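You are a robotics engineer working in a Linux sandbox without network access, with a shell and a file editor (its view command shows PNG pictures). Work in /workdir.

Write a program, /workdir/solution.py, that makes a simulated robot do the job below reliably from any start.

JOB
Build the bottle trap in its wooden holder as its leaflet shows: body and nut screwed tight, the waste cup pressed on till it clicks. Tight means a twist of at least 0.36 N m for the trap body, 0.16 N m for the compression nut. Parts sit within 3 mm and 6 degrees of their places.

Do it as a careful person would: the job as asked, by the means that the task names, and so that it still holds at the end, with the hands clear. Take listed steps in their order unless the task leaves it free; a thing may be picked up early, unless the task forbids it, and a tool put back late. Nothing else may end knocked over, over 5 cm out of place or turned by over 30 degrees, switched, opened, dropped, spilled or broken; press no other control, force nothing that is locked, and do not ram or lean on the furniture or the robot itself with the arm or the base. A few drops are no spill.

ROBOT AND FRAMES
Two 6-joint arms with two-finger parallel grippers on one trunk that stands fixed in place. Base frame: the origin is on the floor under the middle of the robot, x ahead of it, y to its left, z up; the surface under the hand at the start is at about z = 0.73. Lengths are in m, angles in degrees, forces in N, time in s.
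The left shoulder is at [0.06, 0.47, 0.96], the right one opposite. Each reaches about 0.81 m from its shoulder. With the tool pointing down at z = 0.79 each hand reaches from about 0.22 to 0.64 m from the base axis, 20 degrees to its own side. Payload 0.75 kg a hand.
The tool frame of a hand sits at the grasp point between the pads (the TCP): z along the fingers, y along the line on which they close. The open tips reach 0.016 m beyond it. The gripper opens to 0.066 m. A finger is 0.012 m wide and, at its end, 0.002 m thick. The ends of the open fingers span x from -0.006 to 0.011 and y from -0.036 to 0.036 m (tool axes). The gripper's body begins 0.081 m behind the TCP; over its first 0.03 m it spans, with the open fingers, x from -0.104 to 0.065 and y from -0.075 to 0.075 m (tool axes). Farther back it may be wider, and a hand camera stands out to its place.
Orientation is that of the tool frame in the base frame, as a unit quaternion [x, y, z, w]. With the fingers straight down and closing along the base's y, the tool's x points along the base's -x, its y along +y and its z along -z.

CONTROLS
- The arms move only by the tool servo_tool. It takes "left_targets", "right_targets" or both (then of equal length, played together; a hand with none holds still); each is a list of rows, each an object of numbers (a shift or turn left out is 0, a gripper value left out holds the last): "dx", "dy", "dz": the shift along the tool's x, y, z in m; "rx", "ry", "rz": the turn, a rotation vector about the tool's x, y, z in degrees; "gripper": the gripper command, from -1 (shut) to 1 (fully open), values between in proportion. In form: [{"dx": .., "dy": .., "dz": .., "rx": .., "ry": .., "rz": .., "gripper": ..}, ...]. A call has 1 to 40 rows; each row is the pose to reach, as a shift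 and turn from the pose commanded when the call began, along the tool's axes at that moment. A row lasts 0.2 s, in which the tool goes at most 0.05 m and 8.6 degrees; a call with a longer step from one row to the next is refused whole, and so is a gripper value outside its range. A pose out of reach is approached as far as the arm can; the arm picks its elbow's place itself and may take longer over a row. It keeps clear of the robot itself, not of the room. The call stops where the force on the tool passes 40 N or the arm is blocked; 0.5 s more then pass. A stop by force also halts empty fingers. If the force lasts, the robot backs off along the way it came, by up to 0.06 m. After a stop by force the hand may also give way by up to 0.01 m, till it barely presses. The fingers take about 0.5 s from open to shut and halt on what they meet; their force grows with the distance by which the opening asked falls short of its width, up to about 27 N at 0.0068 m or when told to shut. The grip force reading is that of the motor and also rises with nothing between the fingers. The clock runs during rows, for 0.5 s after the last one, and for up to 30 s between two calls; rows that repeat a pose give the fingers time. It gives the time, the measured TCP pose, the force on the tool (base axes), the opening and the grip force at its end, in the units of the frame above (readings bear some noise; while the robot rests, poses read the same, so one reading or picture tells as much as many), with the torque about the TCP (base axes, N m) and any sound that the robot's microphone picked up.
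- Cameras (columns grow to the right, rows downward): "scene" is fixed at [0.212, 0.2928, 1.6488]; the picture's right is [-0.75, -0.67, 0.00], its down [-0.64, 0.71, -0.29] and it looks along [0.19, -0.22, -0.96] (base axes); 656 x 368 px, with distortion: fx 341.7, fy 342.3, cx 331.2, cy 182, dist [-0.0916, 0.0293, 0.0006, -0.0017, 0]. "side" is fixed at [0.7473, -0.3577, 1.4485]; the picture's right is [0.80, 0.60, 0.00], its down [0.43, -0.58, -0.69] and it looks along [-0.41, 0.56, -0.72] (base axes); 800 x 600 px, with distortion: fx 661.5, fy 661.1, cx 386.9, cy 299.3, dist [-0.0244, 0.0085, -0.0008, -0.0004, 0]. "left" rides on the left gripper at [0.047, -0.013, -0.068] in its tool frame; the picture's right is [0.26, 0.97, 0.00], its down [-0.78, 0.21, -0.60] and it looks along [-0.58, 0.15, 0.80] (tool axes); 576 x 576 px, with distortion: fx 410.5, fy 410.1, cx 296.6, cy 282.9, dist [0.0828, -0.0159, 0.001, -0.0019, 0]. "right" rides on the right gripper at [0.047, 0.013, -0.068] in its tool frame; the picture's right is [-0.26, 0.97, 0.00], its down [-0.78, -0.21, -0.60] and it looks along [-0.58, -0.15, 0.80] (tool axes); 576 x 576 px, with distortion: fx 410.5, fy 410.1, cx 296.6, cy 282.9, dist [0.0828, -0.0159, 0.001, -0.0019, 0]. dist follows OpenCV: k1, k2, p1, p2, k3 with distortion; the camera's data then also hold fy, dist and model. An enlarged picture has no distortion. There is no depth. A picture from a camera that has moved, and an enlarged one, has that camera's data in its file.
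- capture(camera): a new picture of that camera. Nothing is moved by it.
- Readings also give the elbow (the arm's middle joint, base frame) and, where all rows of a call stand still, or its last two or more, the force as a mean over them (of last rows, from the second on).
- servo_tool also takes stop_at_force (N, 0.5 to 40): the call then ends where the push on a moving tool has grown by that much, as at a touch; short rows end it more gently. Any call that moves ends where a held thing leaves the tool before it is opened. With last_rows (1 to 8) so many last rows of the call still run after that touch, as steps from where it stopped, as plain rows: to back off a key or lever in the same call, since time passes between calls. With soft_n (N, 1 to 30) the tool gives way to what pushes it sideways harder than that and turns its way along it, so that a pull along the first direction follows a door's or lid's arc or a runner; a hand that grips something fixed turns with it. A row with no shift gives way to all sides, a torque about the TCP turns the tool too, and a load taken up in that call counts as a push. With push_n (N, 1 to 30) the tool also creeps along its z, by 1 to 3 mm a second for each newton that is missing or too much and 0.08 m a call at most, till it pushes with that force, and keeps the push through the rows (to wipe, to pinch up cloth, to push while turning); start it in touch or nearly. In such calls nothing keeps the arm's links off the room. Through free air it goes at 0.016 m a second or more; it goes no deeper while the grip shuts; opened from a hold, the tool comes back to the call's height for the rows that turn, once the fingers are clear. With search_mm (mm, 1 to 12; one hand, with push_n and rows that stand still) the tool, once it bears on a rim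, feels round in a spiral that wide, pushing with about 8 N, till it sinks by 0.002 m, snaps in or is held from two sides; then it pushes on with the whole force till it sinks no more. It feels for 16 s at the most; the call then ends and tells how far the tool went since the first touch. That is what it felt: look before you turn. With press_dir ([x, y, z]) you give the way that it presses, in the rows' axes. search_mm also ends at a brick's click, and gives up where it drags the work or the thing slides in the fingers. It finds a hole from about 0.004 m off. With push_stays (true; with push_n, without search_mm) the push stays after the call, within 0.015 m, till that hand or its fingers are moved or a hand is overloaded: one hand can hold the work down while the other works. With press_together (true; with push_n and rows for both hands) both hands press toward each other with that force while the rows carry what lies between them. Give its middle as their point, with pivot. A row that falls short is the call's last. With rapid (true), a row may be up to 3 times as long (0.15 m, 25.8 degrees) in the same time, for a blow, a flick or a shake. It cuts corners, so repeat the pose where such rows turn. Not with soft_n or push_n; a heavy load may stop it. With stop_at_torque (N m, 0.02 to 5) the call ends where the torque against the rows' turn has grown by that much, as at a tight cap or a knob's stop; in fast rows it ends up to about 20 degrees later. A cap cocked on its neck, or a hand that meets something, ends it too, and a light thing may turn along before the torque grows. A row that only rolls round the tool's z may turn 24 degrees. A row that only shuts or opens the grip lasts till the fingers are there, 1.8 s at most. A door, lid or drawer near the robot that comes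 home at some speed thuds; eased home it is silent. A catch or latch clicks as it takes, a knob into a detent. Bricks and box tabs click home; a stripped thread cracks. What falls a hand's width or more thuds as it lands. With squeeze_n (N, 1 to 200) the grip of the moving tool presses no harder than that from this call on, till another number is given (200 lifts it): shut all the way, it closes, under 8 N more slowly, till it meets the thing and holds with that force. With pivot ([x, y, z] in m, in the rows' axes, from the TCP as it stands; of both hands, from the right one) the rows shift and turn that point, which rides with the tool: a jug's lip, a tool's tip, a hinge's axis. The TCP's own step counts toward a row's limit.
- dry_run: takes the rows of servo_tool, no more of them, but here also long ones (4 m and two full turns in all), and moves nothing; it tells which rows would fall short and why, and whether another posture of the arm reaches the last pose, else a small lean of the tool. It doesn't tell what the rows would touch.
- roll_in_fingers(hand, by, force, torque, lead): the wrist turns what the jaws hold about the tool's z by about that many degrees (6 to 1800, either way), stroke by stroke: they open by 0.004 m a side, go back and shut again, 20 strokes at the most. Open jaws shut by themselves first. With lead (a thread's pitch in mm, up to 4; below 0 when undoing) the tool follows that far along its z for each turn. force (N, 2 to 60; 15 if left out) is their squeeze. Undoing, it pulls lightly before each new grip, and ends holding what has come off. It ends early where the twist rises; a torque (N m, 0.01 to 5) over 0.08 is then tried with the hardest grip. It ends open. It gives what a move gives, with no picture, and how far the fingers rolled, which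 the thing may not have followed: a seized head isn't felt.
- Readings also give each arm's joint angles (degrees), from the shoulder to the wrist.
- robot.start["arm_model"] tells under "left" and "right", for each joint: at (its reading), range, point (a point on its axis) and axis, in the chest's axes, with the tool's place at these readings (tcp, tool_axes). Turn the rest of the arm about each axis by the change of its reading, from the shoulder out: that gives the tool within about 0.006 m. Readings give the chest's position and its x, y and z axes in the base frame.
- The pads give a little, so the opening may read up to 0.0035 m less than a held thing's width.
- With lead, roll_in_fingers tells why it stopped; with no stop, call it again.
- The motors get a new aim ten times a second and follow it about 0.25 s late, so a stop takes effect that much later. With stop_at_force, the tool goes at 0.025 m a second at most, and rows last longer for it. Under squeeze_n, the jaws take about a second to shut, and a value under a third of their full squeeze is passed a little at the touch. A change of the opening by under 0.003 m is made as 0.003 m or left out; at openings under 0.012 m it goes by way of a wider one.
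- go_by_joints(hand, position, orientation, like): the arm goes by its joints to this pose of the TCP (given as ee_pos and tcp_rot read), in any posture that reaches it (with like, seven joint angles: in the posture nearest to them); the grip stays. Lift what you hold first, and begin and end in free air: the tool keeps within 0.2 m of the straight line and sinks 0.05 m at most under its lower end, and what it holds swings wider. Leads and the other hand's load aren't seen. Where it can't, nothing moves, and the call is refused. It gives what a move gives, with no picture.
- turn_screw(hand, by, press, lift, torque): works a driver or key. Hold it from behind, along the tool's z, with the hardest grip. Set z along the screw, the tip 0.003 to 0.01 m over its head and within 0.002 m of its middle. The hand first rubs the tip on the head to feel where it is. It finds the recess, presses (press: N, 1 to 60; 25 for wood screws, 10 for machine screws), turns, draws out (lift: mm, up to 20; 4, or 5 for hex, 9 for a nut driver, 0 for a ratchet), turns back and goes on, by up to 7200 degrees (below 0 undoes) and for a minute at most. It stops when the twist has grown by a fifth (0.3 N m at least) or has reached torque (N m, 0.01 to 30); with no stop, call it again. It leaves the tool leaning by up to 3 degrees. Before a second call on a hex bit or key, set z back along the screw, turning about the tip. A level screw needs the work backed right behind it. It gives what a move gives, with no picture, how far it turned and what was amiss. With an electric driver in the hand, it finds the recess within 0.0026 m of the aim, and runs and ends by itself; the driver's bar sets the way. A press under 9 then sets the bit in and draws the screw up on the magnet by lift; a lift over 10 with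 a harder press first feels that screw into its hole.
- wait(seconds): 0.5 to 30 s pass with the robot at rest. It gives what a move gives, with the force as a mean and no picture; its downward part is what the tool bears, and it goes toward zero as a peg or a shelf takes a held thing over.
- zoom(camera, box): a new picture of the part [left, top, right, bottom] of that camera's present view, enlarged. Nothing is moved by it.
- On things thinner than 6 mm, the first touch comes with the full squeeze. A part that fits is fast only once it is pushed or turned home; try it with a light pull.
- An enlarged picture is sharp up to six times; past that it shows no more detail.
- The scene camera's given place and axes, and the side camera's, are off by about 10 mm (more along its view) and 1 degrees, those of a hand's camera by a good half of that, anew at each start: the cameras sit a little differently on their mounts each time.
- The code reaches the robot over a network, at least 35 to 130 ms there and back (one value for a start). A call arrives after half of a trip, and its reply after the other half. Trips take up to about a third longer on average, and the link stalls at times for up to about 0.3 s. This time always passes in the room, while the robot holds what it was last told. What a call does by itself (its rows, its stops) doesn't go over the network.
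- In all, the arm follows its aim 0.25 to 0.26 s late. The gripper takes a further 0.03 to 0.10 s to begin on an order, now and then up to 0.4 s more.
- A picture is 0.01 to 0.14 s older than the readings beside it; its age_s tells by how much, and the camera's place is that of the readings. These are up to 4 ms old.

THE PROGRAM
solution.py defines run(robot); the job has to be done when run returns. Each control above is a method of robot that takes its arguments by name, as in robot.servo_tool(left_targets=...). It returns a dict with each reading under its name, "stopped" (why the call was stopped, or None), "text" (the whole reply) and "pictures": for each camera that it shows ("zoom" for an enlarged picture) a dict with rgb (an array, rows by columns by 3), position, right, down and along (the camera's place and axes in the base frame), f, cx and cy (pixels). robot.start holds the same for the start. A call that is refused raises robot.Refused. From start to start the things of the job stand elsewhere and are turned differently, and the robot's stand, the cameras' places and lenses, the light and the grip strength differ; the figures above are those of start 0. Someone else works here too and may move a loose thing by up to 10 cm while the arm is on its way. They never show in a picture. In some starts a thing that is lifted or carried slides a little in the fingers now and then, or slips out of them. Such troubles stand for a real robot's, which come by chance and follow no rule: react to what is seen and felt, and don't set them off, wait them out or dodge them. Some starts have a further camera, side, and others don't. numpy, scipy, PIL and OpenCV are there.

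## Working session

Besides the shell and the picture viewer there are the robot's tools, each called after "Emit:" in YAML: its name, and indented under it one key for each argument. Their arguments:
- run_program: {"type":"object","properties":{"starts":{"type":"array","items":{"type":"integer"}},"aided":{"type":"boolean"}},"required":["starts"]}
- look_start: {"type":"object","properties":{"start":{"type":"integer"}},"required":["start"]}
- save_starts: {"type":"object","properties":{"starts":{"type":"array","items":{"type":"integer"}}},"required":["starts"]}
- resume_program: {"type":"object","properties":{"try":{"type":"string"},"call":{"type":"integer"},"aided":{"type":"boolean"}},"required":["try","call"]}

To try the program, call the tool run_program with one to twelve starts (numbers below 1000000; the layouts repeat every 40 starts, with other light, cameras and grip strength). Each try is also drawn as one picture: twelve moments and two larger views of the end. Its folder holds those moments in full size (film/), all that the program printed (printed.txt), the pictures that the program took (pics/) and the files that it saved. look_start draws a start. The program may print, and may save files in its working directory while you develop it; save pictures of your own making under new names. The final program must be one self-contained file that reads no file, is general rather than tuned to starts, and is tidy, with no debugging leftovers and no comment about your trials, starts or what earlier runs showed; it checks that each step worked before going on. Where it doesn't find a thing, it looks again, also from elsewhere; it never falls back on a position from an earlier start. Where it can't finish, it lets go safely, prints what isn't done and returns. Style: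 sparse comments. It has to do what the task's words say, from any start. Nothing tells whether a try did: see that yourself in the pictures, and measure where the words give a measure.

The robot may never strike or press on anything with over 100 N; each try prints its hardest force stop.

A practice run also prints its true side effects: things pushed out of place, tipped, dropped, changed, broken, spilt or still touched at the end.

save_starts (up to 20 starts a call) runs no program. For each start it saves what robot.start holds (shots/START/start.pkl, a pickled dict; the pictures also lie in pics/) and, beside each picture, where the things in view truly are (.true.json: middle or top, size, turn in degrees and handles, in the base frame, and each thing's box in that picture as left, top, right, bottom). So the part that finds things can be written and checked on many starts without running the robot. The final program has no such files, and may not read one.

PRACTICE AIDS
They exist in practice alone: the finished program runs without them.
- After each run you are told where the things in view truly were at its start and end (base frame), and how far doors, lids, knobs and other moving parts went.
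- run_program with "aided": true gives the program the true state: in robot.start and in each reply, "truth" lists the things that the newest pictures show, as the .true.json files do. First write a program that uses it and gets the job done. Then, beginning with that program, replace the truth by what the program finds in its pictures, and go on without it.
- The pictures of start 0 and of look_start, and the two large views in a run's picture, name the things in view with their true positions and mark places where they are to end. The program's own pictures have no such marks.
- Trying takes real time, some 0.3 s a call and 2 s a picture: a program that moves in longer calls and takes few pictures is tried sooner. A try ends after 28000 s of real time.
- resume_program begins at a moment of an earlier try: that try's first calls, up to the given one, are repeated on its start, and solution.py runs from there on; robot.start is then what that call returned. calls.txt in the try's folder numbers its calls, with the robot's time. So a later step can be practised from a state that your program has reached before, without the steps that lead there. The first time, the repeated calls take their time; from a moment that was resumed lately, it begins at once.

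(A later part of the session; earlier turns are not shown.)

View /workdir/v/a.png

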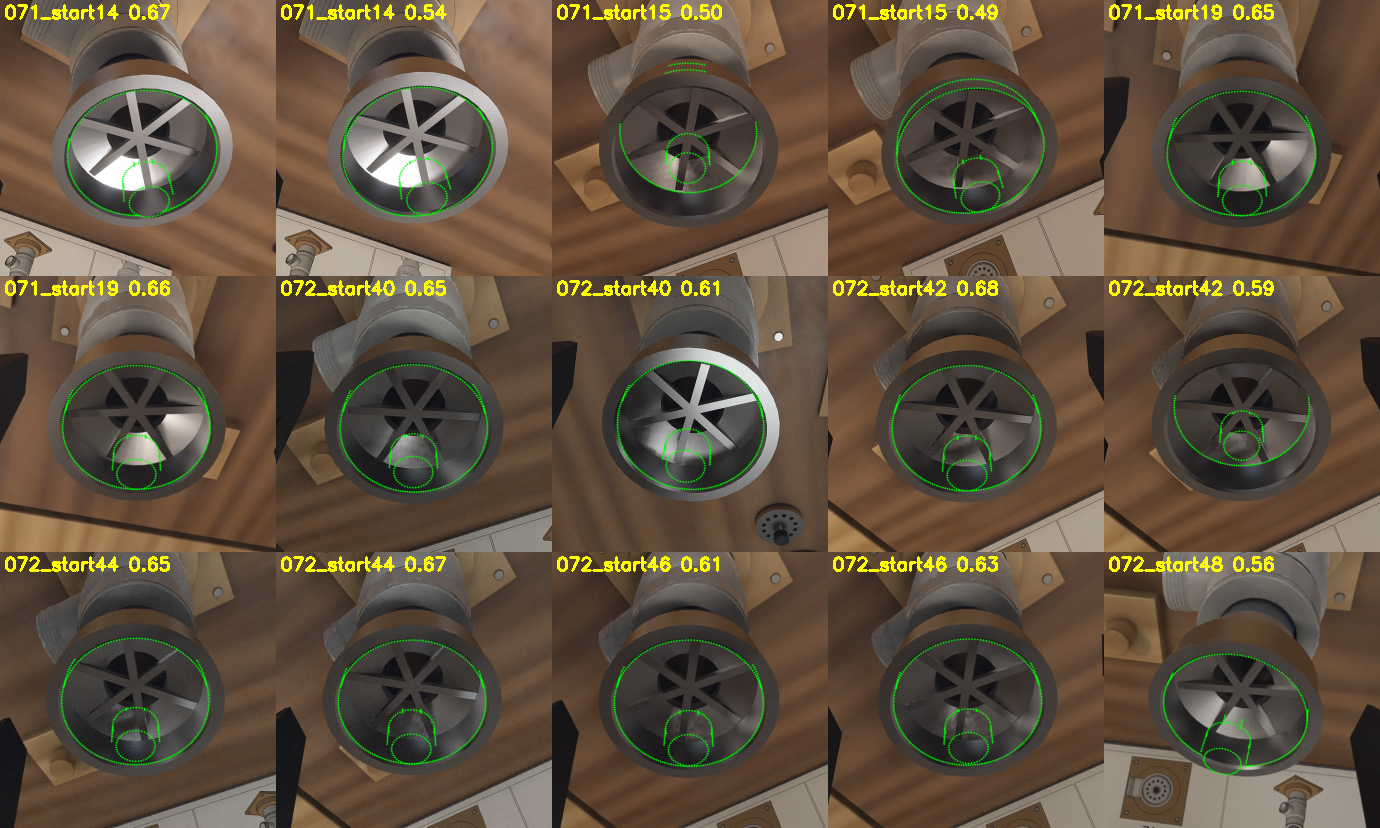

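```bash
cd /workdir && wc -l src/*.py && cat src/p4_survey.py
```

```text
   85 src/p0_geo.py
  371 src/p1_vision.py
  193 src/p2_arm.py
  130 src/p3_hand.py
  280 src/p4_survey.py
  311 src/p5_plan.py
  497 src/p6_job.py
 1867 total
from p3_hand import *


# ------------------------------------------------------------------ survey

CORNER, EXTENT = np.array([0.86, 0.5]), np.array([0.7, 1.0])
PARTS = ('bowl', 'bowl seal', 'body', 'tube', 'tube seal', 'nut', 'cup', 'strainer')
SEALS = ('bowl seal', 'tube seal')
SUPPORTS = ('holder', 'seal rest', 'tube stand')
LOOSE = [name for name in SHAPES if name not in ('holder', 'leaflet')]


def resting(name, lean=0, roll=0):
    """The pose of a thing that touches the table with its axis leaning, its middle over the origin."""
    T = spin(1, lean * DEG) @ spin(2, roll * DEG) @ shift(*-MIDDLE[name])
    return shift(z=-apply(T, CORNERS[name])[:, 2].min()) @ T


def around_axis(T, period, step):
    return [spin(2, angle * DEG) @ T for angle in np.arange(-period / 2, period / 2, step)] or [T]


# The usual ways in which a thing rests on the table, each with the turn after which it looks the same.
RESTS = {name: [(resting(name), 0)] for name in SHAPES}
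RESTS.update({name: [(resting(name), period)] for name, period in zip(SUPPORTS, (180, 180, 90))})
RESTS['body'] = [(resting('body', lean, roll), 360) for lean, roll in ((0, 0), (90, 77), (90, -77))]
RESTS['tube'].append((resting('tube', 86.5), 360))


def attitudes(name):
    """For each lean of its axis, the poses in which a part that has fallen may lie."""
    for lean in (0, 20, 45, 68, 86, 110, 131, 155, 180)[:4 if name in SEALS else None]:
        count = 24 if name == 'body' else round(24 * np.sin(lean * DEG))
        for roll in (77, -77) if name == 'body' and lean % 180 else (0,):
            yield around_axis(resting(name, lean, roll), 360 * bool(count), 360 / max(count, 1))


# A circle (radius, height) on each thing, and how much lighter and how much redder than the table it is there.
PLAIN = (-0.55, -0.11)
WHITE, GREY, BLACK = ((0.3, 2), PLAIN), ((-0.35, 0.45), PLAIN), ((-2, -0.1), PLAIN)
BLUE, WOOD = ((-1.5, 1), (-2, -0.45)), ((0, 0.6), (-0.05, 0.4))
SKINS = {'bowl': (22.5, 60, WHITE), 'bowl seal': (27.3, 2, BLACK), 'body': (20, 45, WHITE), 'tube': (14.3, 104, GREY),
         'tube seal': (18.4, 3, BLUE), 'nut': (21, 24, WHITE), 'cup': (28, 39, ((-0.3, 2), PLAIN)),
         'strainer': (3, 28.8, ((-0.8, 2), PLAIN)), 'tank cap': (8, 18, BLACK), 'drip dish': (34, 16, BLUE),
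         'bristle head': (20, 28, WOOD), 'tube stand': (24, 10, WOOD)}


def from_above(views, cell):
    """Joins views from one point into one that looks straight down."""
    def lens(view):
        return np.array([[view.f, 0, view.centre[0]], [0, view.f, view.centre[1]], [0, 0, 1]]) @ view.camera[:3, :3].T

    eye, (rows, columns) = views[0].eye, (EXTENT / cell).astype(int)
    cy, cx = (CORNER - eye[:2]) / cell
    plan = dict(position=eye, right=[0, -1, 0], down=[-1, 0, 0], along=[0, 0, -1], f=(eye[2] - TABLE) / cell,
                cx=cx, cy=cy)
    flat, canvas = View(dict(plan, rgb=np.zeros((1, 1, 3), np.uint8))), np.zeros((rows, columns, 4), np.uint8)
    for view in views:
        rgb = cv2.GaussianBlur(view.rgb, (0, 0), max(0.1, 0.4 * (view.f / flat.f - 1)))
        tile = cv2.warpPerspective(np.dstack([rgb, view.valid]), lens(flat) @ inv(lens(view)), (columns, rows))
        np.copyto(canvas, tile, where=tile[..., 3:] > 0)
    return View(dict(plan, rgb=canvas[..., :3].copy(), valid=canvas[..., 3].copy()), screens=views[0].screens)


def ballot(view, shape, T, cell):
    """For each place of a thing on the table, the share of its level edges that a view from above shows."""
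    eye = apply(inv(T), UP)
    P, D = (np.vstack(column) for column in zip(*(solid.edges(eye, 6 * MM) for solid in shape)))
    keep = np.abs(D @ T[2, :3]) < 0.5
    for solid in shape:
        keep &= ~solid.blocks(P, eye)
    P, D = apply(shift(*CORNER, TABLE) @ T, P[keep]), D[keep] @ T[:3, :3].T * [1, 1, 0]
    size, votes = tuple((EXTENT[::-1] / cell).astype(int)), 0
    for k, (x, y), z in zip(view.directions(P, D), view.pixels(P), P[:, 2]):
        scale = cell * view.f / (view.eye[2] - z)
        votes += cv2.warpAffine(view.ridges[k], np.array([[scale, 0, x], [0, scale, y]]), size,
                                flags=cv2.WARP_INVERSE_MAP | cv2.INTER_NEAREST)
    return votes / len(P)


def loose_spread(T, rise=4 * MM):
    """How unsure the pose of a resting thing is, in its own axes."""
    upward = np.abs(T[2, :3]) > 0.7
    return np.r_[np.where(upward, rise, 6 * MM), np.where(upward, 0.15, 0.004 if upward[2] else 0.08)]


def colour_votes(view, name, T):
    """At how many of the points where a thing's colour should show it does, and at how many it doesn't."""
    (radius, z, ranges), a = SKINS[name], np.arange(24) * np.pi / 12
    P = apply(T, np.c_[radius * np.cos(a), radius * np.sin(a), 0 * a + z] * MM)
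    x, y = view.pixels(P[view.shows(P) & view.open_to(P, view.screens)]).round().astype(int).T
    tones, (low, high) = (view.tones[y, x] - view.backdrop)[:, :2], np.transpose(ranges)
    right = ((low < tones) & (tones < high)).all(1)
    return right.sum(), (~right).sum()


def merit(view, name, found):
    """How well a match agrees with a view from above, in its edges and in its colour."""
    right, wrong = colour_votes(view, name, found.pose) if name in SKINS else (1, 0)
    return found.score * min(1, found.share / 0.7) * (1 if right > wrong else 0.65)


def turned(view, name, T, most):
    """Turns a pose about its axis till the bowl's hexagon or the body's outlet matches, if the view shows that well."""
    def worth(found):
        return found.score * min(1, found.count / 30)

    if len(SHAPES[name]) == 1:
        return T
    view, spread = copy(view), [0.2 * MM] * 3 + [1e-3, 1e-3, 0.1]
    view.screens = view.screens + [(SHAPES[name][:1], T)]
    angles = np.arange(-30, 30, 6) if name == 'bowl' else np.arange(-most, most + 1, 6)
    found = max((fit(view, SHAPES[name][1:], T @ turn, spread, (7, 4, 3)) for turn in spin(2, angles * DEG)), key=worth)
    return T @ spin(2, heading((inv(T) @ found.pose)[:3, 0])) if worth(found) > 0.45 else T


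def identify(view, name, starts, spread, span, turn):
    """The best match of a part in a close view, up to a span and a turn (degrees) from some guesses, and its worth."""
    def worth(found, view):
        right, wrong = colour_votes(view, name, found.pose) if name in SEALS else (24, 0)
        above_table = apply(found.pose, CORNERS[name])[:, 2].min() > TABLE - 9 * MM
        return found.score * min(1, found.share / 0.25) * (above_table and right > 4 + 2 * wrong)

    shape, rough = SHAPES[name], view.shrunk(norm(apply(starts[0], MIDDLE[name]) - view.eye) / (0.4 * MM))
    if len(starts) > 40:
        starts = sorted(starts, key=lambda T: -slide(rough, shape, T, span)[0].max())[:30]
    matches = sorted((search(rough, shape, T, spread, span, count=2) for T in starts),
                     key=lambda found: -worth(found, rough))
    matches = [fit(view, shape, fit(rough, shape, found.pose, spread, (6, 3)).pose, spread, (6, 4, 3))
               for found in matches[:4]]
    found = max(matches, key=lambda found: worth(found, view))
    found = fit(view, shape, turned(view, name, found.pose, turn), spread, (4, 3))
    return found.pose, worth(found, view)


def candidates(coarse, fine, name, families=None, rise=6 * MM, cell=2.5 * MM):
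    """Matches of a thing anywhere on the table, in some families of poses or else in its usual ones."""
    for poses in families or [around_axis(rest, period, 10) for rest, period in RESTS[name]]:
        votes = np.array([ballot(coarse, SHAPES[name], T, cell) for T in poses])
        for x, y in peaks(votes.max(0), 4 if len(poses) > 1 else 10, 6):
            low = np.maximum([y - 4, x - 4], 0)
            near = votes[:, low[0]:y + 5, low[1]:x + 5]
            for k in np.argsort(-near.max((1, 2)))[:1 + len(poses) // 12]:
                cells = low + np.unravel_index(near[k].argmax(), near[k].shape)
                T = shift(*CORNER - cell * cells, TABLE) @ poses[k]
                yield fit(fine, SHAPES[name], T, loose_spread(T, rise), (8, 4, 3))


def find_holder(views, least, tilt=0.012, near=None):
    """The holder's pose in some views from one point, if it matches well enough; near: about where it is."""
    def worth(found):
        return merit(fine, 'holder', found) * (near is None or norm((found.pose - near)[:2, 3]) < 80 * MM)

    fine, coarse = from_above(views, 0.6 * MM), from_above(views, 1.3 * MM)
    found = max(candidates(coarse, fine, 'holder', rise=30 * MM), key=worth)
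    found = fit(fine, SHAPES['holder'], found.pose, [0.03] * 3 + [tilt, tilt, 0.05], (6, 4, 3))
    return found.pose if worth(found) > least else None


def find_leaflet(view):
    """The foot of the leaflet is a long straight step from dark wood to pale card."""
    cell, tones = (view.eye[2] - TABLE) / view.f, view.tones[..., 0] - view.tones[..., 1]
    pale = np.clip((tones - view.backdrop[0] + view.backdrop[1]) / 0.5, 0, 1) * view.valid
    before = cv2.dilate(np.maximum(pale, 1.0 - view.valid), np.ones((12, 1)), anchor=(0, 0))
    foot, half = np.roll(pale, 1, 0) - np.roll(before, -1, 0), int(0.21 / cell)
    best = 0.3, None
    for yaw in np.arange(-15, 15.1, 0.5) * DEG:
        line, across = np.zeros((101, 2 * half + 1), np.float32), np.arange(-half, half + 1)
        line[np.round(50 - across * np.tan(yaw)).astype(int), half + across] = 1 / len(across)
        _, strength, _, (x, y) = cv2.minMaxLoc(cv2.filter2D(foot, -1, line, borderType=cv2.BORDER_CONSTANT))
        if strength > best[0]:
            best = strength, shift(*CORNER - cell * np.array([y, x]), TABLE) @ spin(2, yaw)
    return best[1]


class World:
    """Where the things are. Its frame is the scene camera's, set right by the holder; the arms are fitted to it."""

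    def __init__(self, robot):
        self.robot, self.things, self.fixed = robot, {}, ['holder']
        self.lens = robot.start['pictures']['scene']
        self.camera = View(self.lens).given

    def stacked(self, name):
        """Whether a part is on the holder or on what has been built there."""
        return (name in PARTS and name in self.things
                and norm((apply(self.things[name], MIDDLE[name]) - self.things['holder'][:3, 3])[:2]) < 35 * MM)

    def screens(self):
        return [(SHAPES[name], self.things[name]) for name in PARTS if self.stacked(name)]

    def usual(self, name):
        """Whether a thing is known to rest on the table in one of its usual ways."""
        return (name in self.things and not self.stacked(name)
                and any(abs(lean_of(self.things[name]) - lean_of(rest)) < 12 * DEG for rest, _ in RESTS[name]))

    def overview(self, width):
        """Enlarged pictures from the scene camera that together cover the table to either side of the holder."""
        view = View(self.lens, self.camera)
        middle = self.things.get('holder', np.eye(4))[1, 3]
        x, y = np.mgrid[0.2:0.76:0.02, -width:width + 0.01:0.02]
        u = np.clip(view.pixels(np.c_[x.ravel(), y.ravel() + middle, 0 * x.ravel() + TABLE]), 0, view.size)
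        box = view.size / np.clip((view.eye[2] - TABLE) / view.f / (0.6 * MM), 1, 6)
        columns, rows = (np.linspace(low, high - size, int((high - low) / size / 0.97) + 1)
                         for low, high, size in zip(u.min(0), u.max(0), box))
        return [self.robot.zoom(camera='scene', box=np.r_[a, b, [a, b] + box].tolist())['pictures']['zoom']
                for a in columns for b in rows if ((u > [a, b]) & (u < [a, b] + box)).all(1).sum() > 3]

    def scene(self, pictures):
        return [View(picture, self.camera, self.screens()) for picture in pictures]

    def anchor(self, T):
        """Stands the holder on the table, and corrects the scene camera by the pose T in which that shows it."""
        place = T[:3, 3] + self.camera[:3, 2] * (TABLE - T[2, 3]) / self.camera[2, 2]
        self.things = {'holder': shift(*place) @ spin(2, heading(T[:3, 0]))}
        self.camera = self.things['holder'] @ inv(T) @ self.camera

    def survey(self):
        self.take_in(self.scene(self.overview(0.36)), [name for name in LOOSE if name not in PARTS or self.usual(name)])

    def cover(self, mask, view, name, T):
        cv2.fillConvexPoly(mask, cv2.convexHull(view.pixels(apply(T, CORNERS[name])).astype(np.int32)), 1)

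    def take_in(self, views, names):
        """Places those of some loose things that the views show in a usual pose."""
        fine, coarse = from_above(views, 0.6 * MM), from_above(views, 1.3 * MM)
        if 'leaflet' not in self.things and (leaflet := find_leaflet(coarse)) is not None:
            self.things['leaflet'] = leaflet
        matches, seen, taken = [], {}, np.zeros_like(fine.valid)
        for name in names:
            T = self.things.get(name)
            found = [] if T is None else [fit(fine, SHAPES[name], T, loose_spread(T), (8, 4, 3))]
            if not found or merit(fine, name, found[0]) < 0.66:
                found += candidates(coarse, fine, name)
            matches += [(merit(fine, name, match), name, match.pose) for match in found]
        for name in self.things.keys() - {'leaflet', *SUPPORTS, *names}:
            if not self.stacked(name):
                self.cover(taken, fine, name, self.things[name])
        for score, name, T in sorted(matches, key=lambda match: -match[0] - 0.3 * (match[1] in PARTS)):
            middle = apply(T, MIDDLE[name])
            x, y = np.clip(fine.pixels(middle), 0, fine.size - 1).astype(int)
            barred = any(self.gap(middle[None], other) < 0 for other in ('leaflet', 'holder') if other in self.things)
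            if score > 0.54 and name not in seen and not barred and (name in SUPPORTS or not taken[y, x]):
                seen[name] = T
                if name not in SUPPORTS:
                    self.cover(taken, fine, name, T)
        for name in sorted(seen, key=lambda name: name not in SUPPORTS):
            self.things[name] = self.grounded(name, seen[name], fine.eye)

    def leads(self, views, name, least):
        """Places, the likeliest first, where the views show what may be a part that lies anyhow."""
        fine, coarse = from_above(views, 0.6 * MM), from_above(views, 1.3 * MM)
        for view in fine, coarse:
            taken = np.zeros_like(view.valid)
            for other in self.things.keys() - set(SUPPORTS):
                self.cover(taken, view, other, self.things[other])
            view.valid[cv2.dilate(taken, np.ones((3, 3))) > 0] = 0
        matches = [(merit(fine, name, found), found.pose) for found in candidates(coarse, fine, name, attitudes(name))]
        places = []
        for score, T in sorted(matches, key=lambda match: -match[0]):
            middle = apply(T, MIDDLE[name])
            if score > least and all(norm(middle - place) > 40 * MM for place in places):
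                places.append(middle)
                yield self.grounded(name, T, fine.eye)

    def grounded(self, name, T, eye):
        """Moves a pose along the sight line until the thing rests on the table or on what lies under it."""
        sight = eye - apply(T, MIDDLE[name])
        T = shift(*sight / sight[2] * (TABLE - apply(T, CORNERS[name])[:, 2].min())) @ T
        under = [] if name in SUPPORTS else [other for other in SUPPORTS if other in self.things]
        for _ in range(50):
            foot = apply(shift(z=0.3 * MM) @ T, CORNERS[name] * [0.8, 0.8, 1])
            if all(self.gap(foot, other).min() > 0 for other in under):
                break
            T = shift(*sight / sight[2] * 0.5 * MM) @ T
        return T

    def gap(self, P, name):
        P = apply(inv(self.things[name]), P)
        return np.min([solid.gap(P) for solid in SHAPES[name][:3]], 0)
```

```bash
cd /workdir && cat src/p6_job.py | head -520
```

```text
from p5_plan import *


# ---------------------------------------------------------------- handling

def spread_of(place, lean):
    return [place * MM] * 3 + [lean * DEG] * 2 + [1e-4]


def levelled(name, T):
    """Sets a part upright about its top if it leans too little for that to be measured well."""
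    top = CORNERS[name][:, 2].max() * UP
    return T if lean_of(T) > 4 * DEG else shift(*apply(T, top)) @ spin(2, heading(T[:3, 0])) @ shift(*-top)


def cocked(name, T):
    """Guesses for a part that hangs aslant on a rim, given its level pose there."""
    rim = 0.8 * CORNERS[name][:, 1].max()
    return [T @ turn @ shift(rim) @ spin(1, -angle * DEG) @ shift(-rim - 1.5 * MM) @ inv(turn)
            for angle in (12, 27) for turn in TURNS[::4]]


def lying_anyhow(name, middle, offsets=(0,)):
    """Guesses for a part in any attitude at a point, or off it to the side toward which it leans."""
    return [shift(*middle + offset * unit(T[:3, 2] * [1, 1, 0]) - apply(T, MIDDLE[name])) @ T
            for offset in offsets for poses in attitudes(name) for T in poses]


class Handler(Planner):
    """Looks at parts, picks them up and puts them down."""

    def __init__(self, robot):
        super().__init__(robot)
        self.moved = []
        self.berths = {hand: hand.joints_for(shift(0.2, 0.66 * hand.sign, 1.05) @ pointing(55 * DEG * hand.sign, 0, 0))
                       for hand in self.hands}

    def go(self, hand, goal, grip=None):
        if goal is not self.berths[hand]:
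            self.park(but=hand)
        hand.trim = np.zeros(6)
        hand.follow(self.route(hand, goal, max(hand.width, grip or 0)), grip)

    def parked(self, hand):
        return np.abs(hand.q - self.berths[hand]).max() < 5 * DEG

    def park(self, but=None):
        for hand, berth in self.berths.items():
            if hand is not but and not self.parked(hand):
                self.go(hand, berth)
                hand.sync()

    def scout(self):
        """Looks for the holder with the hands' cameras, from high over the table."""
        for hand in self.hands:
            axes = pointing(-90 * DEG * hand.sign, 25 * DEG, np.pi)
            hand.swing(hand.joints_for(shift(0.44, 0.06 * hand.sign, 1.0) @ axes))
            view = hand.look()
            hand.swing(self.berths[hand])
            if (T := find_holder([view], 0.45, 0.06)) is not None:
                return T
        raise Trouble('the holder is nowhere to be seen')

    def calibrate(self, hand):
        """Learns an arm's errors from views of the holder in many postures."""
        holder, shape, spread = self.things['holder'], SHAPES['holder'], [0.01] * 3 + [0.04] * 3
        middle, shots = apply(holder, 16 * MM * UP), []
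        choice = self.vantages(hand, middle, (0.24, 0.3), (0, 53), 25, 80 * MM)
        q = choice[np.abs(choice - hand.q).sum(1).argmin()]
        tried = []
        while len(shots) < 9:
            if len(tried) > 15:
                raise Trouble('the %s camera does not find the holder' % hand.side)
            with suppress(Trouble):
                self.go(hand, q)
                hand.relax()
                view = hand.look(screens=self.around('holder', holder))
                rough = search(copy(view), shape, holder, spread, 0.02 if shots else 0.06)  # frees its edge maps
                found = fit(view, shape, rough.pose, spread)
                if found.score > 0.6:
                    shots.append((hand.q, view))
                    hand.sight(hand.q, view, found, holder)
                    hand.calibrate(loose=True)
            tried.append(q)
            if len(shots) > 2:
                choice = self.vantages(hand, middle, (0.16, 0.26), (0, 53), 65, 45 * MM)
            q = choice[np.min([norm((choice - old) * [2, 2, 1.5, 1, 1.5, 0.6], axis=1) for old in tried], 0).argmax()]
        hand.sightings = []
        for q, view in shots:
            expected = view.camera @ inv(hand.tool_at(q) @ hand.camera) @ holder
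            hand.sight(q, view, fit(view, shape, expected, spread, (5, 3)), holder)
        hand.find_mount([view for _, view in shots])
        hand.calibrate()

    def around(self, name, T):
        return [(SHAPES[other], place) for other, place in self.things.items()
                if other not in (name, 'leaflet') and norm(place[:3, 3] - T[:3, 3]) < 0.16]

    def see(self, hand, name, starts, spread, span, screens=None, turn=6, least=0.46):
        """Fits a part in a new picture of a hand's camera, from the first of some guesses that matches well."""
        middles = np.array([apply(T, MIDDLE[name]) for T in starts])
        view = hand.look(middles.mean(0), RADIUS[name] + span + norm(np.ptp(middles, axis=0)) / 2,
                         self.around(name, starts[0]) if screens is None else screens)
        T, worth = identify(view, name, starts, spread, span, turn)
        if worth < least:
            raise Trouble('the %s is not where it was' % name)
        return T, view

    def check_load(self, hand):
        """Measures how a part sits in the fingers."""
        name, place = hand.load
        hand.relax()
        pivots = [PADS @ spin(1, angle * DEG) @ inv(PADS) for angle in (0, 8, -8, 18, -18, 30, -30)]
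        T, view = self.see(hand, name, [hand.tool @ pivot @ place for pivot in pivots], spread_of(2, 3), 5 * MM, [])
        hand.load = name, inv(hand.tool) @ T
        return view

    def spot(self, hand, name, span):
        """Finds a resting part from close by; a loose one that is gone is forgotten."""
        T, stacked = self.things[name], self.stacked(name)
        spread = np.maximum(loose_spread(T, 2 * MM), [0, 0, 0, 0.02, 0.02, 0])
        spread[5] = 1e-4
        starts = [T] if stacked else [shift(z=z * span) @ T for z in (0, 0.6, -0.6)]
        if not stacked:
            del self.things[name]
        self.things[name] = levelled(name, self.see(hand, name, starts, spread, span)[0])
        return self.things[name]

    def watch(self, point, distances, slants, clear, across=None):
        """Brings a camera to one place after another from which it sees a point, and yields its hand.

        across: a direction that it should see from aside and a little from the front."""
        used = []
        for hand in 2 * sorted(self.hands, key=lambda hand: norm(hand.tool[:3, 3] - point)):
            choice = self.vantages(hand, point, distances, slants, 45, clear)
            eyes = (hand.tool_at(choice) @ hand.camera)[:, :3, 3]
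            fresh = np.all([norm(eyes - eye, axis=1) > 0.07 for eye in used + [point]], 0)
            if fresh.any():
                cost = norm((choice - hand.q) * [2, 2, 2, 1, 1, 0.5], axis=1)
                if across is not None:
                    cost += 20 * np.maximum(np.abs(unit(eyes - point) @ across - 0.3) - 0.25, 0)
                k = np.where(fresh, cost, np.inf).argmin()
                used.append(eyes[k])
                self.go(hand, choice[k], OPEN)
                hand.relax()
                yield hand

    def examine(self, name, starts, spread, span, least=0.46):
        """Measures a part from aside, from other sides if need be; one that isn't there is forgotten."""
        T = self.things[name] = starts[0]
        for hand in islice(self.watch(apply(T, MIDDLE[name]), np.array([0.125, 0.165]) + 2.5 * span,
                                      (28, 53) if self.stacked(name) else (38, 55), 17 * MM + span,
                                      T[:3, 0] if name == 'body' else None), 3):
            with suppress(Trouble):
                self.things[name] = levelled(name, self.see(hand, name, starts, spread, span, turn=42, least=least)[0])
                return
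        del self.things[name]
        raise Trouble('the %s is not where it should be' % name)

    def inspect(self, name):
        """Measures where a part is on the stack."""
        seat, T = SEATS[name], self.things[name]
        level = [shift(*self.seat(name, z)[:3, 3]) @ spin(2, heading(T[:3, 0]))
                 for z in np.linspace(seat.home, seat.mouth, int(seat.mouth - seat.home) // 4 + 2)]
        self.examine(name, [T] + level + cocked(name, level[-1]), spread_of(2, 4), 3 * MM)

    def make_out(self, name, starts):
        """Whether a lost part turns out to be near one of many guesses."""
        with suppress(Trouble):
            self.examine(name, starts, spread_of(4, 8), 20 * MM, 0.58)
            return True
        self.things.pop(name, None)
        return False

    def follow_up(self, name, views, least):
        """Looks closely at the places where some views may show a lost part, till it is found."""
        return any(self.make_out(name, [T] + lying_anyhow(name, apply(T, MIDDLE[name])))
                   for T in list(islice(self.leads(views, name, least), 3)))

    def seek(self, name):
        """Looks for a lost part: on the table, on the stack, and then with the hands' cameras all over."""
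        self.park()
        if self.follow_up(name, self.scene(self.overview(0.46)), 0.36):
            return
        if SEATS[name].on in self.fixed:
            self.things[name] = self.seat(name, SEATS[name].rest)
            with suppress(Trouble):
                return self.inspect(name)
            top = apply(self.seat(name, SEATS[name].mouth - 10), MIDDLE[name] * UP)
            if self.make_out(name, lying_anyhow(name, top, (0, 20 * MM, 40 * MM))):
                return
        for aside, x in product((0, 0.17, -0.17, 0.34, -0.34), (0.36, 0.58)):
            with suppress(Trouble):
                point = np.array([x, self.things['holder'][1, 3] + aside, TABLE])
                for hand in islice(self.watch(point, (0.3, 0.36), (0, 35), 70 * MM), 1):
                    if self.follow_up(name, [hand.look(screens=self.screens())], 0.42):
                        return

    def locate(self, name):
        """Brings the places of the loose things up to date."""
        self.park()
        self.survey()
        for part in PARTS:
            if part not in self.things:
                self.seek(part)
        if name not in self.things:
            raise Trouble('the %s is nowhere to be seen' % name)

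    def take(self, name, hand, hold, grasp):
        """Closes the fingers on a part where it rests."""
        self.failures.append(self.things[name] @ grasp)  # until it has worked
        self.go(hand, hand.joints_for(backed(self.things[name] @ grasp)), OPEN)
        for distance, span in ((15 * MM, 12 * MM), (10 * MM, 3 * MM)):
            hand.relax()
            T = self.spot(hand, name, span) @ grasp
            hand.line(backed(T, distance), grip=hold.opening)
        hand.settle(backed(T, 10 * MM), within=1.2 * MM)
        hand.line(backed(T, 3 * MM), 4 * MM)
        T = shift(z=-MM * (name in SEALS)) @ T
        hand.lower(shift(z=0.8 * MM) @ T)
        hand.settle(T, within=1.3 * MM, slack=2 * MM, tries=3)
        hand.lower(shift(z=MM) @ T, patience=1)
        hand.grip(0)
        if abs(hand.width - hold.width + 1.2 * MM) > min(4 * MM, hold.width / 2):
            raise Trouble('the fingers missed the %s' % name)
        self.failures.pop()

    def pick(self, name, hand, hold, grasp):
        self.take(name, hand, hold, grasp)
        way = self.things[name][:3, 2] if self.stacked(name) and lean_of(self.things[name]) < 40 * DEG else UP
        hand.load = name, inv(hand.tool) @ self.things.pop(name)
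        hand.line(shift(*BACK * way) @ hand.tool, 8 * MM)
        self.check_load(hand)

    def release(self, hand):
        if hand.load:
            self.things[hand.load[0]], hand.load = hand.tool @ hand.load[1], None
        hand.grip(min(hand.width + 14 * MM, OPEN))
        hand.line(backed(hand.tool), 8 * MM)

    def set_down(self, hand):
        name, place = hand.load
        if name != 'body':
            across = place[1 if abs(place[1, 2]) < 0.7 else 0, :3]
            place = place @ spin(2, heading(across) - np.pi / 2)
        T = self.station(hand, name, inv(place), min(hand.width + 14 * MM, OPEN)) @ inv(place)
        self.go(hand, hand.joints_for(shift(z=25 * MM) @ T))
        hand.line(shift(z=6 * MM) @ T, 6 * MM)
        hand.lower(T)
        self.release(hand)
        if not self.usual(name):
            del self.things[name]

    def movable(self):
        """The loose parts that haven't yet been moved aside twice."""
        return [part for part in PARTS if part in self.things and part not in self.fixed and self.moved.count(part) < 2]

    def move_aside(self, name):
        """Sets a part down in a better place, or else one that stands close to it."""
        def distance(part):
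            return norm(apply(self.things[part], MIDDLE[part]) - apply(self.things[name], MIDDLE[name]))

        near = [part for part in self.movable() if part != name and distance(part) < 0.13]
        for part in [name] + sorted(near, key=distance):
            self.moved.append(part)
            cost, hand, hold, grasp = self.any_grasp(part)
            if cost < np.inf:
                self.pick(part, hand, hold, grasp)
                return self.set_down(hand)
        del self.things[name]
        raise Trouble('no hand can take the %s' % name)

    def let_go(self):
        """Frees the hands after a step that failed."""
        for hand in self.hands:
            if hand.load:
                hand.grip(0)
                if hand.width < 1.2 * MM:
                    hand.load = None
                else:
                    with suppress(Trouble):
                        hand.line(shift(z=20 * MM) @ hand.tool, 8 * MM)
                        self.check_load(hand)
                    self.set_down(hand)
            elif not self.parked(hand):
                with suppress(Trouble):
                    self.release(hand)


# --------------------------------------------------------------------- job

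class Builder(Handler):
    """Builds the trap part by part."""

    def prepare(self):
        for hand, berth in self.berths.items():
            hand.swing(berth)
        pictures = self.overview(0.46)
        T = find_holder(self.scene(pictures), 0.55)
        if T is None and (T := find_holder(self.scene(pictures), 0.25, near=self.scout())) is None:
            raise Trouble('the scene camera does not show the holder')
        self.anchor(T)
        self.take_in(self.scene(pictures), LOOSE)
        for hand in self.hands:
            self.calibrate(hand)

    def carry(self, name):
        """Takes a part from where it rests and sets it on the stack."""
        for relay in range(5):
            crowding = [part for part in self.movable() if part != name and self.in_the_way(part)]
            if name == 'bowl' and not crowding and not self.stacked(name):
                self.examine(name, [self.things[name]], spread_of(4, 2), 12 * MM)  # its hexagon shows only from aside
            cost, hand, hold, grasp = self.direct_grasp(name)
            if cost < 14 + 10 * relay and not crowding:
                self.pick(name, hand, hold, grasp)
                self.insert(hand)
                self.release(hand)
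                return self.inspect(name)
            self.move_aside((crowding or [name])[0])
            self.locate(name)
        raise Trouble('no hand can bring the %s to its seat' % name)

    def insert(self, hand):
        name, place = hand.load
        seat = SEATS[name]
        turns = TURNS[::6] if name == 'bowl' else TURNS
        cost = self.seat_costs(hand, name, turns @ inv(place))
        cost[1:] += OUTLET_AMISS * (name == 'body')
        if cost.min() == np.inf:
            raise Trouble('the %s sits badly in the fingers' % name)

        def tool(height):
            T = self.seat(name, height) @ turn @ inv(hand.load[1])
            return T, apply(hand.load[1], 21 * MM * UP * (name == 'nut'))

        turn = turns[cost.argmin()]
        self.go(hand, hand.joints_for(tool(seat.mouth + 25)[0]))
        for angle in (0, 4, -4, 0, 8, -8) if name == 'bowl' else (0, 0, 0, 0):
            turn = turns[cost.argmin()] @ spin(2, angle * DEG)
            self.check_load(hand)
            hand.line(tool(seat.mouth + 7)[0], 6 * MM)
            hand.settle(*tool(seat.mouth + 6))
            if (self.hover if name in SEALS else self.feel_in)(hand, tool, seat):
                return
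            hand.line(tool(seat.mouth + 15)[0], 6 * MM)
        raise Trouble('the %s does not go in' % name)

    def feel_in(self, hand, tool, seat):
        if hand.lower(*tool(seat.mouth - 4), patience=9, feel=0.6 * MM) > 1.5 * MM:
            return False
        hand.lower(*tool(min(seat.rest + 5, seat.mouth - 4)), step=5 * MM, patience=6, feel=0.6 * MM)
        return hand.lower(*tool(seat.rest + 0.5)) < 2.5 * MM

    def hover(self, hand, tool, seat):
        """Centres a seal just over its neck, by pictures that show both, so that it can drop on."""
        for attempt in range(6):
            view = self.check_load(hand)
            neck = self.things[seat.on]
            view.screens += [(SHAPES[hand.load[0]], hand.tool @ hand.load[1])] + self.around(seat.on, neck)
            found = fit(view, SHAPES[seat.on], neck, spread_of(0.8, 0.3))
            if found.score > 0.5:
                self.things[seat.on] = levelled(seat.on, found.pose)
            miss = hand.miss(*tool(seat.mouth + 4))
            if abs(miss[2]) < 2 * MM and norm(miss[:2]) < (0.55 + 0.07 * attempt) * MM:
                return True
            hand.settle(*tool(seat.mouth + 4), within=0.45 * MM, slack=1.5 * MM, tries=4)
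        return False

    def seating(self, name):
        """A part's height on the thing under it and its distance from the axis (mm), and its tilt (degrees)."""
        T = inv(self.things[SEATS[name].on]) @ self.things[name]
        return T[2, 3] / MM, norm(apply(T, MIDDLE[name] * UP)[:2]) / MM, lean_of(T) / DEG

    def started(self, name):
        """Whether a part has entered its seat."""
        seat, (height, aside, tilt) = SEATS[name], self.seating(name)
        if name in SEALS:
            highest = height + SHAPES[name][0].outline[0, 0] / MM * np.sin(tilt * DEG)
            return aside < 4 if highest < seat.mouth - 1.5 else aside < 2 and tilt < 11
        return height < seat.rest + 3.5 and aside < 5 and tilt < 8

    def home(self, name):
        height, aside, tilt = self.seating(name)
        return abs(height - SEATS[name].home) < 2.3 and aside < 4 and tilt < (13 if name in SEALS else 5)

    def screw(self, name, hold, travel, free, step, torque, allowed=True):
        """Turns a part clockwise, stroke by stroke, till it resists with a torque. Returns the torque reached."""
        hand, grasp, angle = self.stroke(name, hold, min(27, round(travel / (10 * DEG))), allowed)
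        self.take(name, hand, hold, grasp)
        T, centre = self.things[name] @ grasp, self.things[name][:3, 3]
        while True:
            gone, reached = hand.wind(shift(z=-0.5 * MM) @ T, centre, angle, free, step, torque)
            self.things[name], travel, free = screwed(self.things[name], centre, gone), travel - gone, free - gone
            if reached > torque or travel < 25 * DEG:
                self.release(hand)
                return reached
            hand.grip(hold.opening)
            T = shift(z=-LEAD * gone / (2 * np.pi)) @ T
            hand.follow(hand.joints_for(screwed(T, centre, np.r_[np.arange(gone, 0, -7 * DEG), 0])))
            hand.settle(T, within=MM, tries=4)
            hand.grip(0)

    def tighten(self, name):
        """Runs a part down its thread, then draws it up in small steps, the body by its wide barrel."""
        first, last, aim, enough = (NECK, BARREL, 0.58, 0.48) if name == 'body' else (KNURL, KNURL, 0.38, 0.3)
        free = min((self.seating(name)[0] - SEATS[name].home - 0.8) * MM / LEAD * 360, 820) * DEG
        reached = self.screw(name, first, 1100 * DEG, free, 4 * DEG, 0.25)
        self.inspect(name)
        if reached < 0.25 or not self.home(name):
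            raise Trouble('the %s does not run down its thread' % name)
        beside_outlet = np.abs(last.poses[..., 0, 1]) < 0.4
        if self.screw(name, last, 30 * DEG, 0, 2.5 * DEG, aim, beside_outlet | (name == 'nut')) < enough:
            raise Trouble('the %s is not tight' % name)

    def reach_onto(self, name, hold, askew=0, but=()):
        """Sets the fingertips just over a part of the stack. askew: a cost for each way to turn them."""
        T = shift(*apply(self.things[name], hold.height * UP) - hold.height * UP)
        awkward = askew + (hold.pitches[:, None] / (20 * DEG)) ** 2
        cost, hand, _, grasp = self.best_grasp(name, T, hold, [awkward] * 2, but)
        if cost == np.inf:
            raise Trouble('no hand reaches the %s' % name)
        T = T @ grasp
        self.go(hand, hand.joints_for(shift(z=25 * MM) @ T), hold.width)
        hand.line(shift(z=5 * MM) @ T, 6 * MM)
        hand.settle(shift(z=4 * MM) @ T)
        return hand, T

    def slide_down(self, name):
        """Pushes a seal down its neck with a fingertip on either side, one of them where it is highest."""
        seat, hold = SEATS[name], STRADDLES[name]
        askew = 40 * np.abs(hold.poses[..., :2, 0] @ self.things[name][:2, 2])
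        hand, T = self.reach_onto(seat.on, hold, askew, [name])
        depth = hold.height - (seat.home + 2) * MM - CORNERS[name][:, 2].max()
        if hand.lower(shift(z=-6 * MM) @ T, patience=6, feel=0.8 * MM) < 2 * MM:
            hand.lower(shift(z=-depth) @ T, step=4 * MM)
        hand.grip(hand.width + 6 * MM)
        hand.line(shift(z=25 * MM) @ T, 8 * MM)

    def clicked(self):
        return any(word in hand.sounds for hand in self.hands for word in ('snap', 'click'))

    def press_home(self, name):
        """Presses on the hub of the cup, harder and harder, till it clicks."""
        if self.clicked():
            return
        hand, T = self.reach_onto(name, POKE)
        hand.lower(shift(z=-12 * MM) @ T, step=5 * MM)
        hand.lower(shift(z=-20 * MM) @ T, patience=2)
        for force in range(3, 30, 2):
            if hand.bear_down(T, force) > 33 or self.clicked():
                break
        hand.relax()
        hand.line(shift(z=25 * MM) @ T, 8 * MM)
        if not self.clicked():
            raise Trouble('the %s has not clicked' % name)

    def fit_part(self, name):
        if self.stacked(name):
            self.inspect(name)
        else:
            self.locate(name)
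        if not self.started(name):
            self.carry(name)
            if not self.started(name):
                raise Trouble('the %s has missed its seat' % name)
        finish = {'body': self.tighten, 'nut': self.tighten, 'cup': self.press_home}.get(name)
        if finish or (name in SEALS and not self.home(name)):
            (finish or self.slide_down)(name)
            self.inspect(name)
        if not self.home(name):
            raise Trouble('the %s is not home' % name)
        self.fixed.append(name)
        self.failures = []
        for hand in self.hands:
            hand.sounds = ''

    def persist(self, tries, step, *args):
        """Tries a step till it works, freeing the hands after each failure."""
        for attempt in range(tries):
            try:
                if attempt:
                    self.let_go()
                step(*args)
                return True
            except Exception as trouble:
                print('%s: %s' % (type(trouble).__name__, trouble))
        return False


def run(robot):
    job = Builder(robot)
    if job.persist(3, job.prepare) and all(job.persist(10, job.fit_part, name) for name in PARTS):
        print('The trap is built.')
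    else:
        print('Not fitted:', ', '.join(name for name in PARTS if name not in job.fixed))
    job.persist(2, job.let_go)
    job.persist(2, job.park)
```

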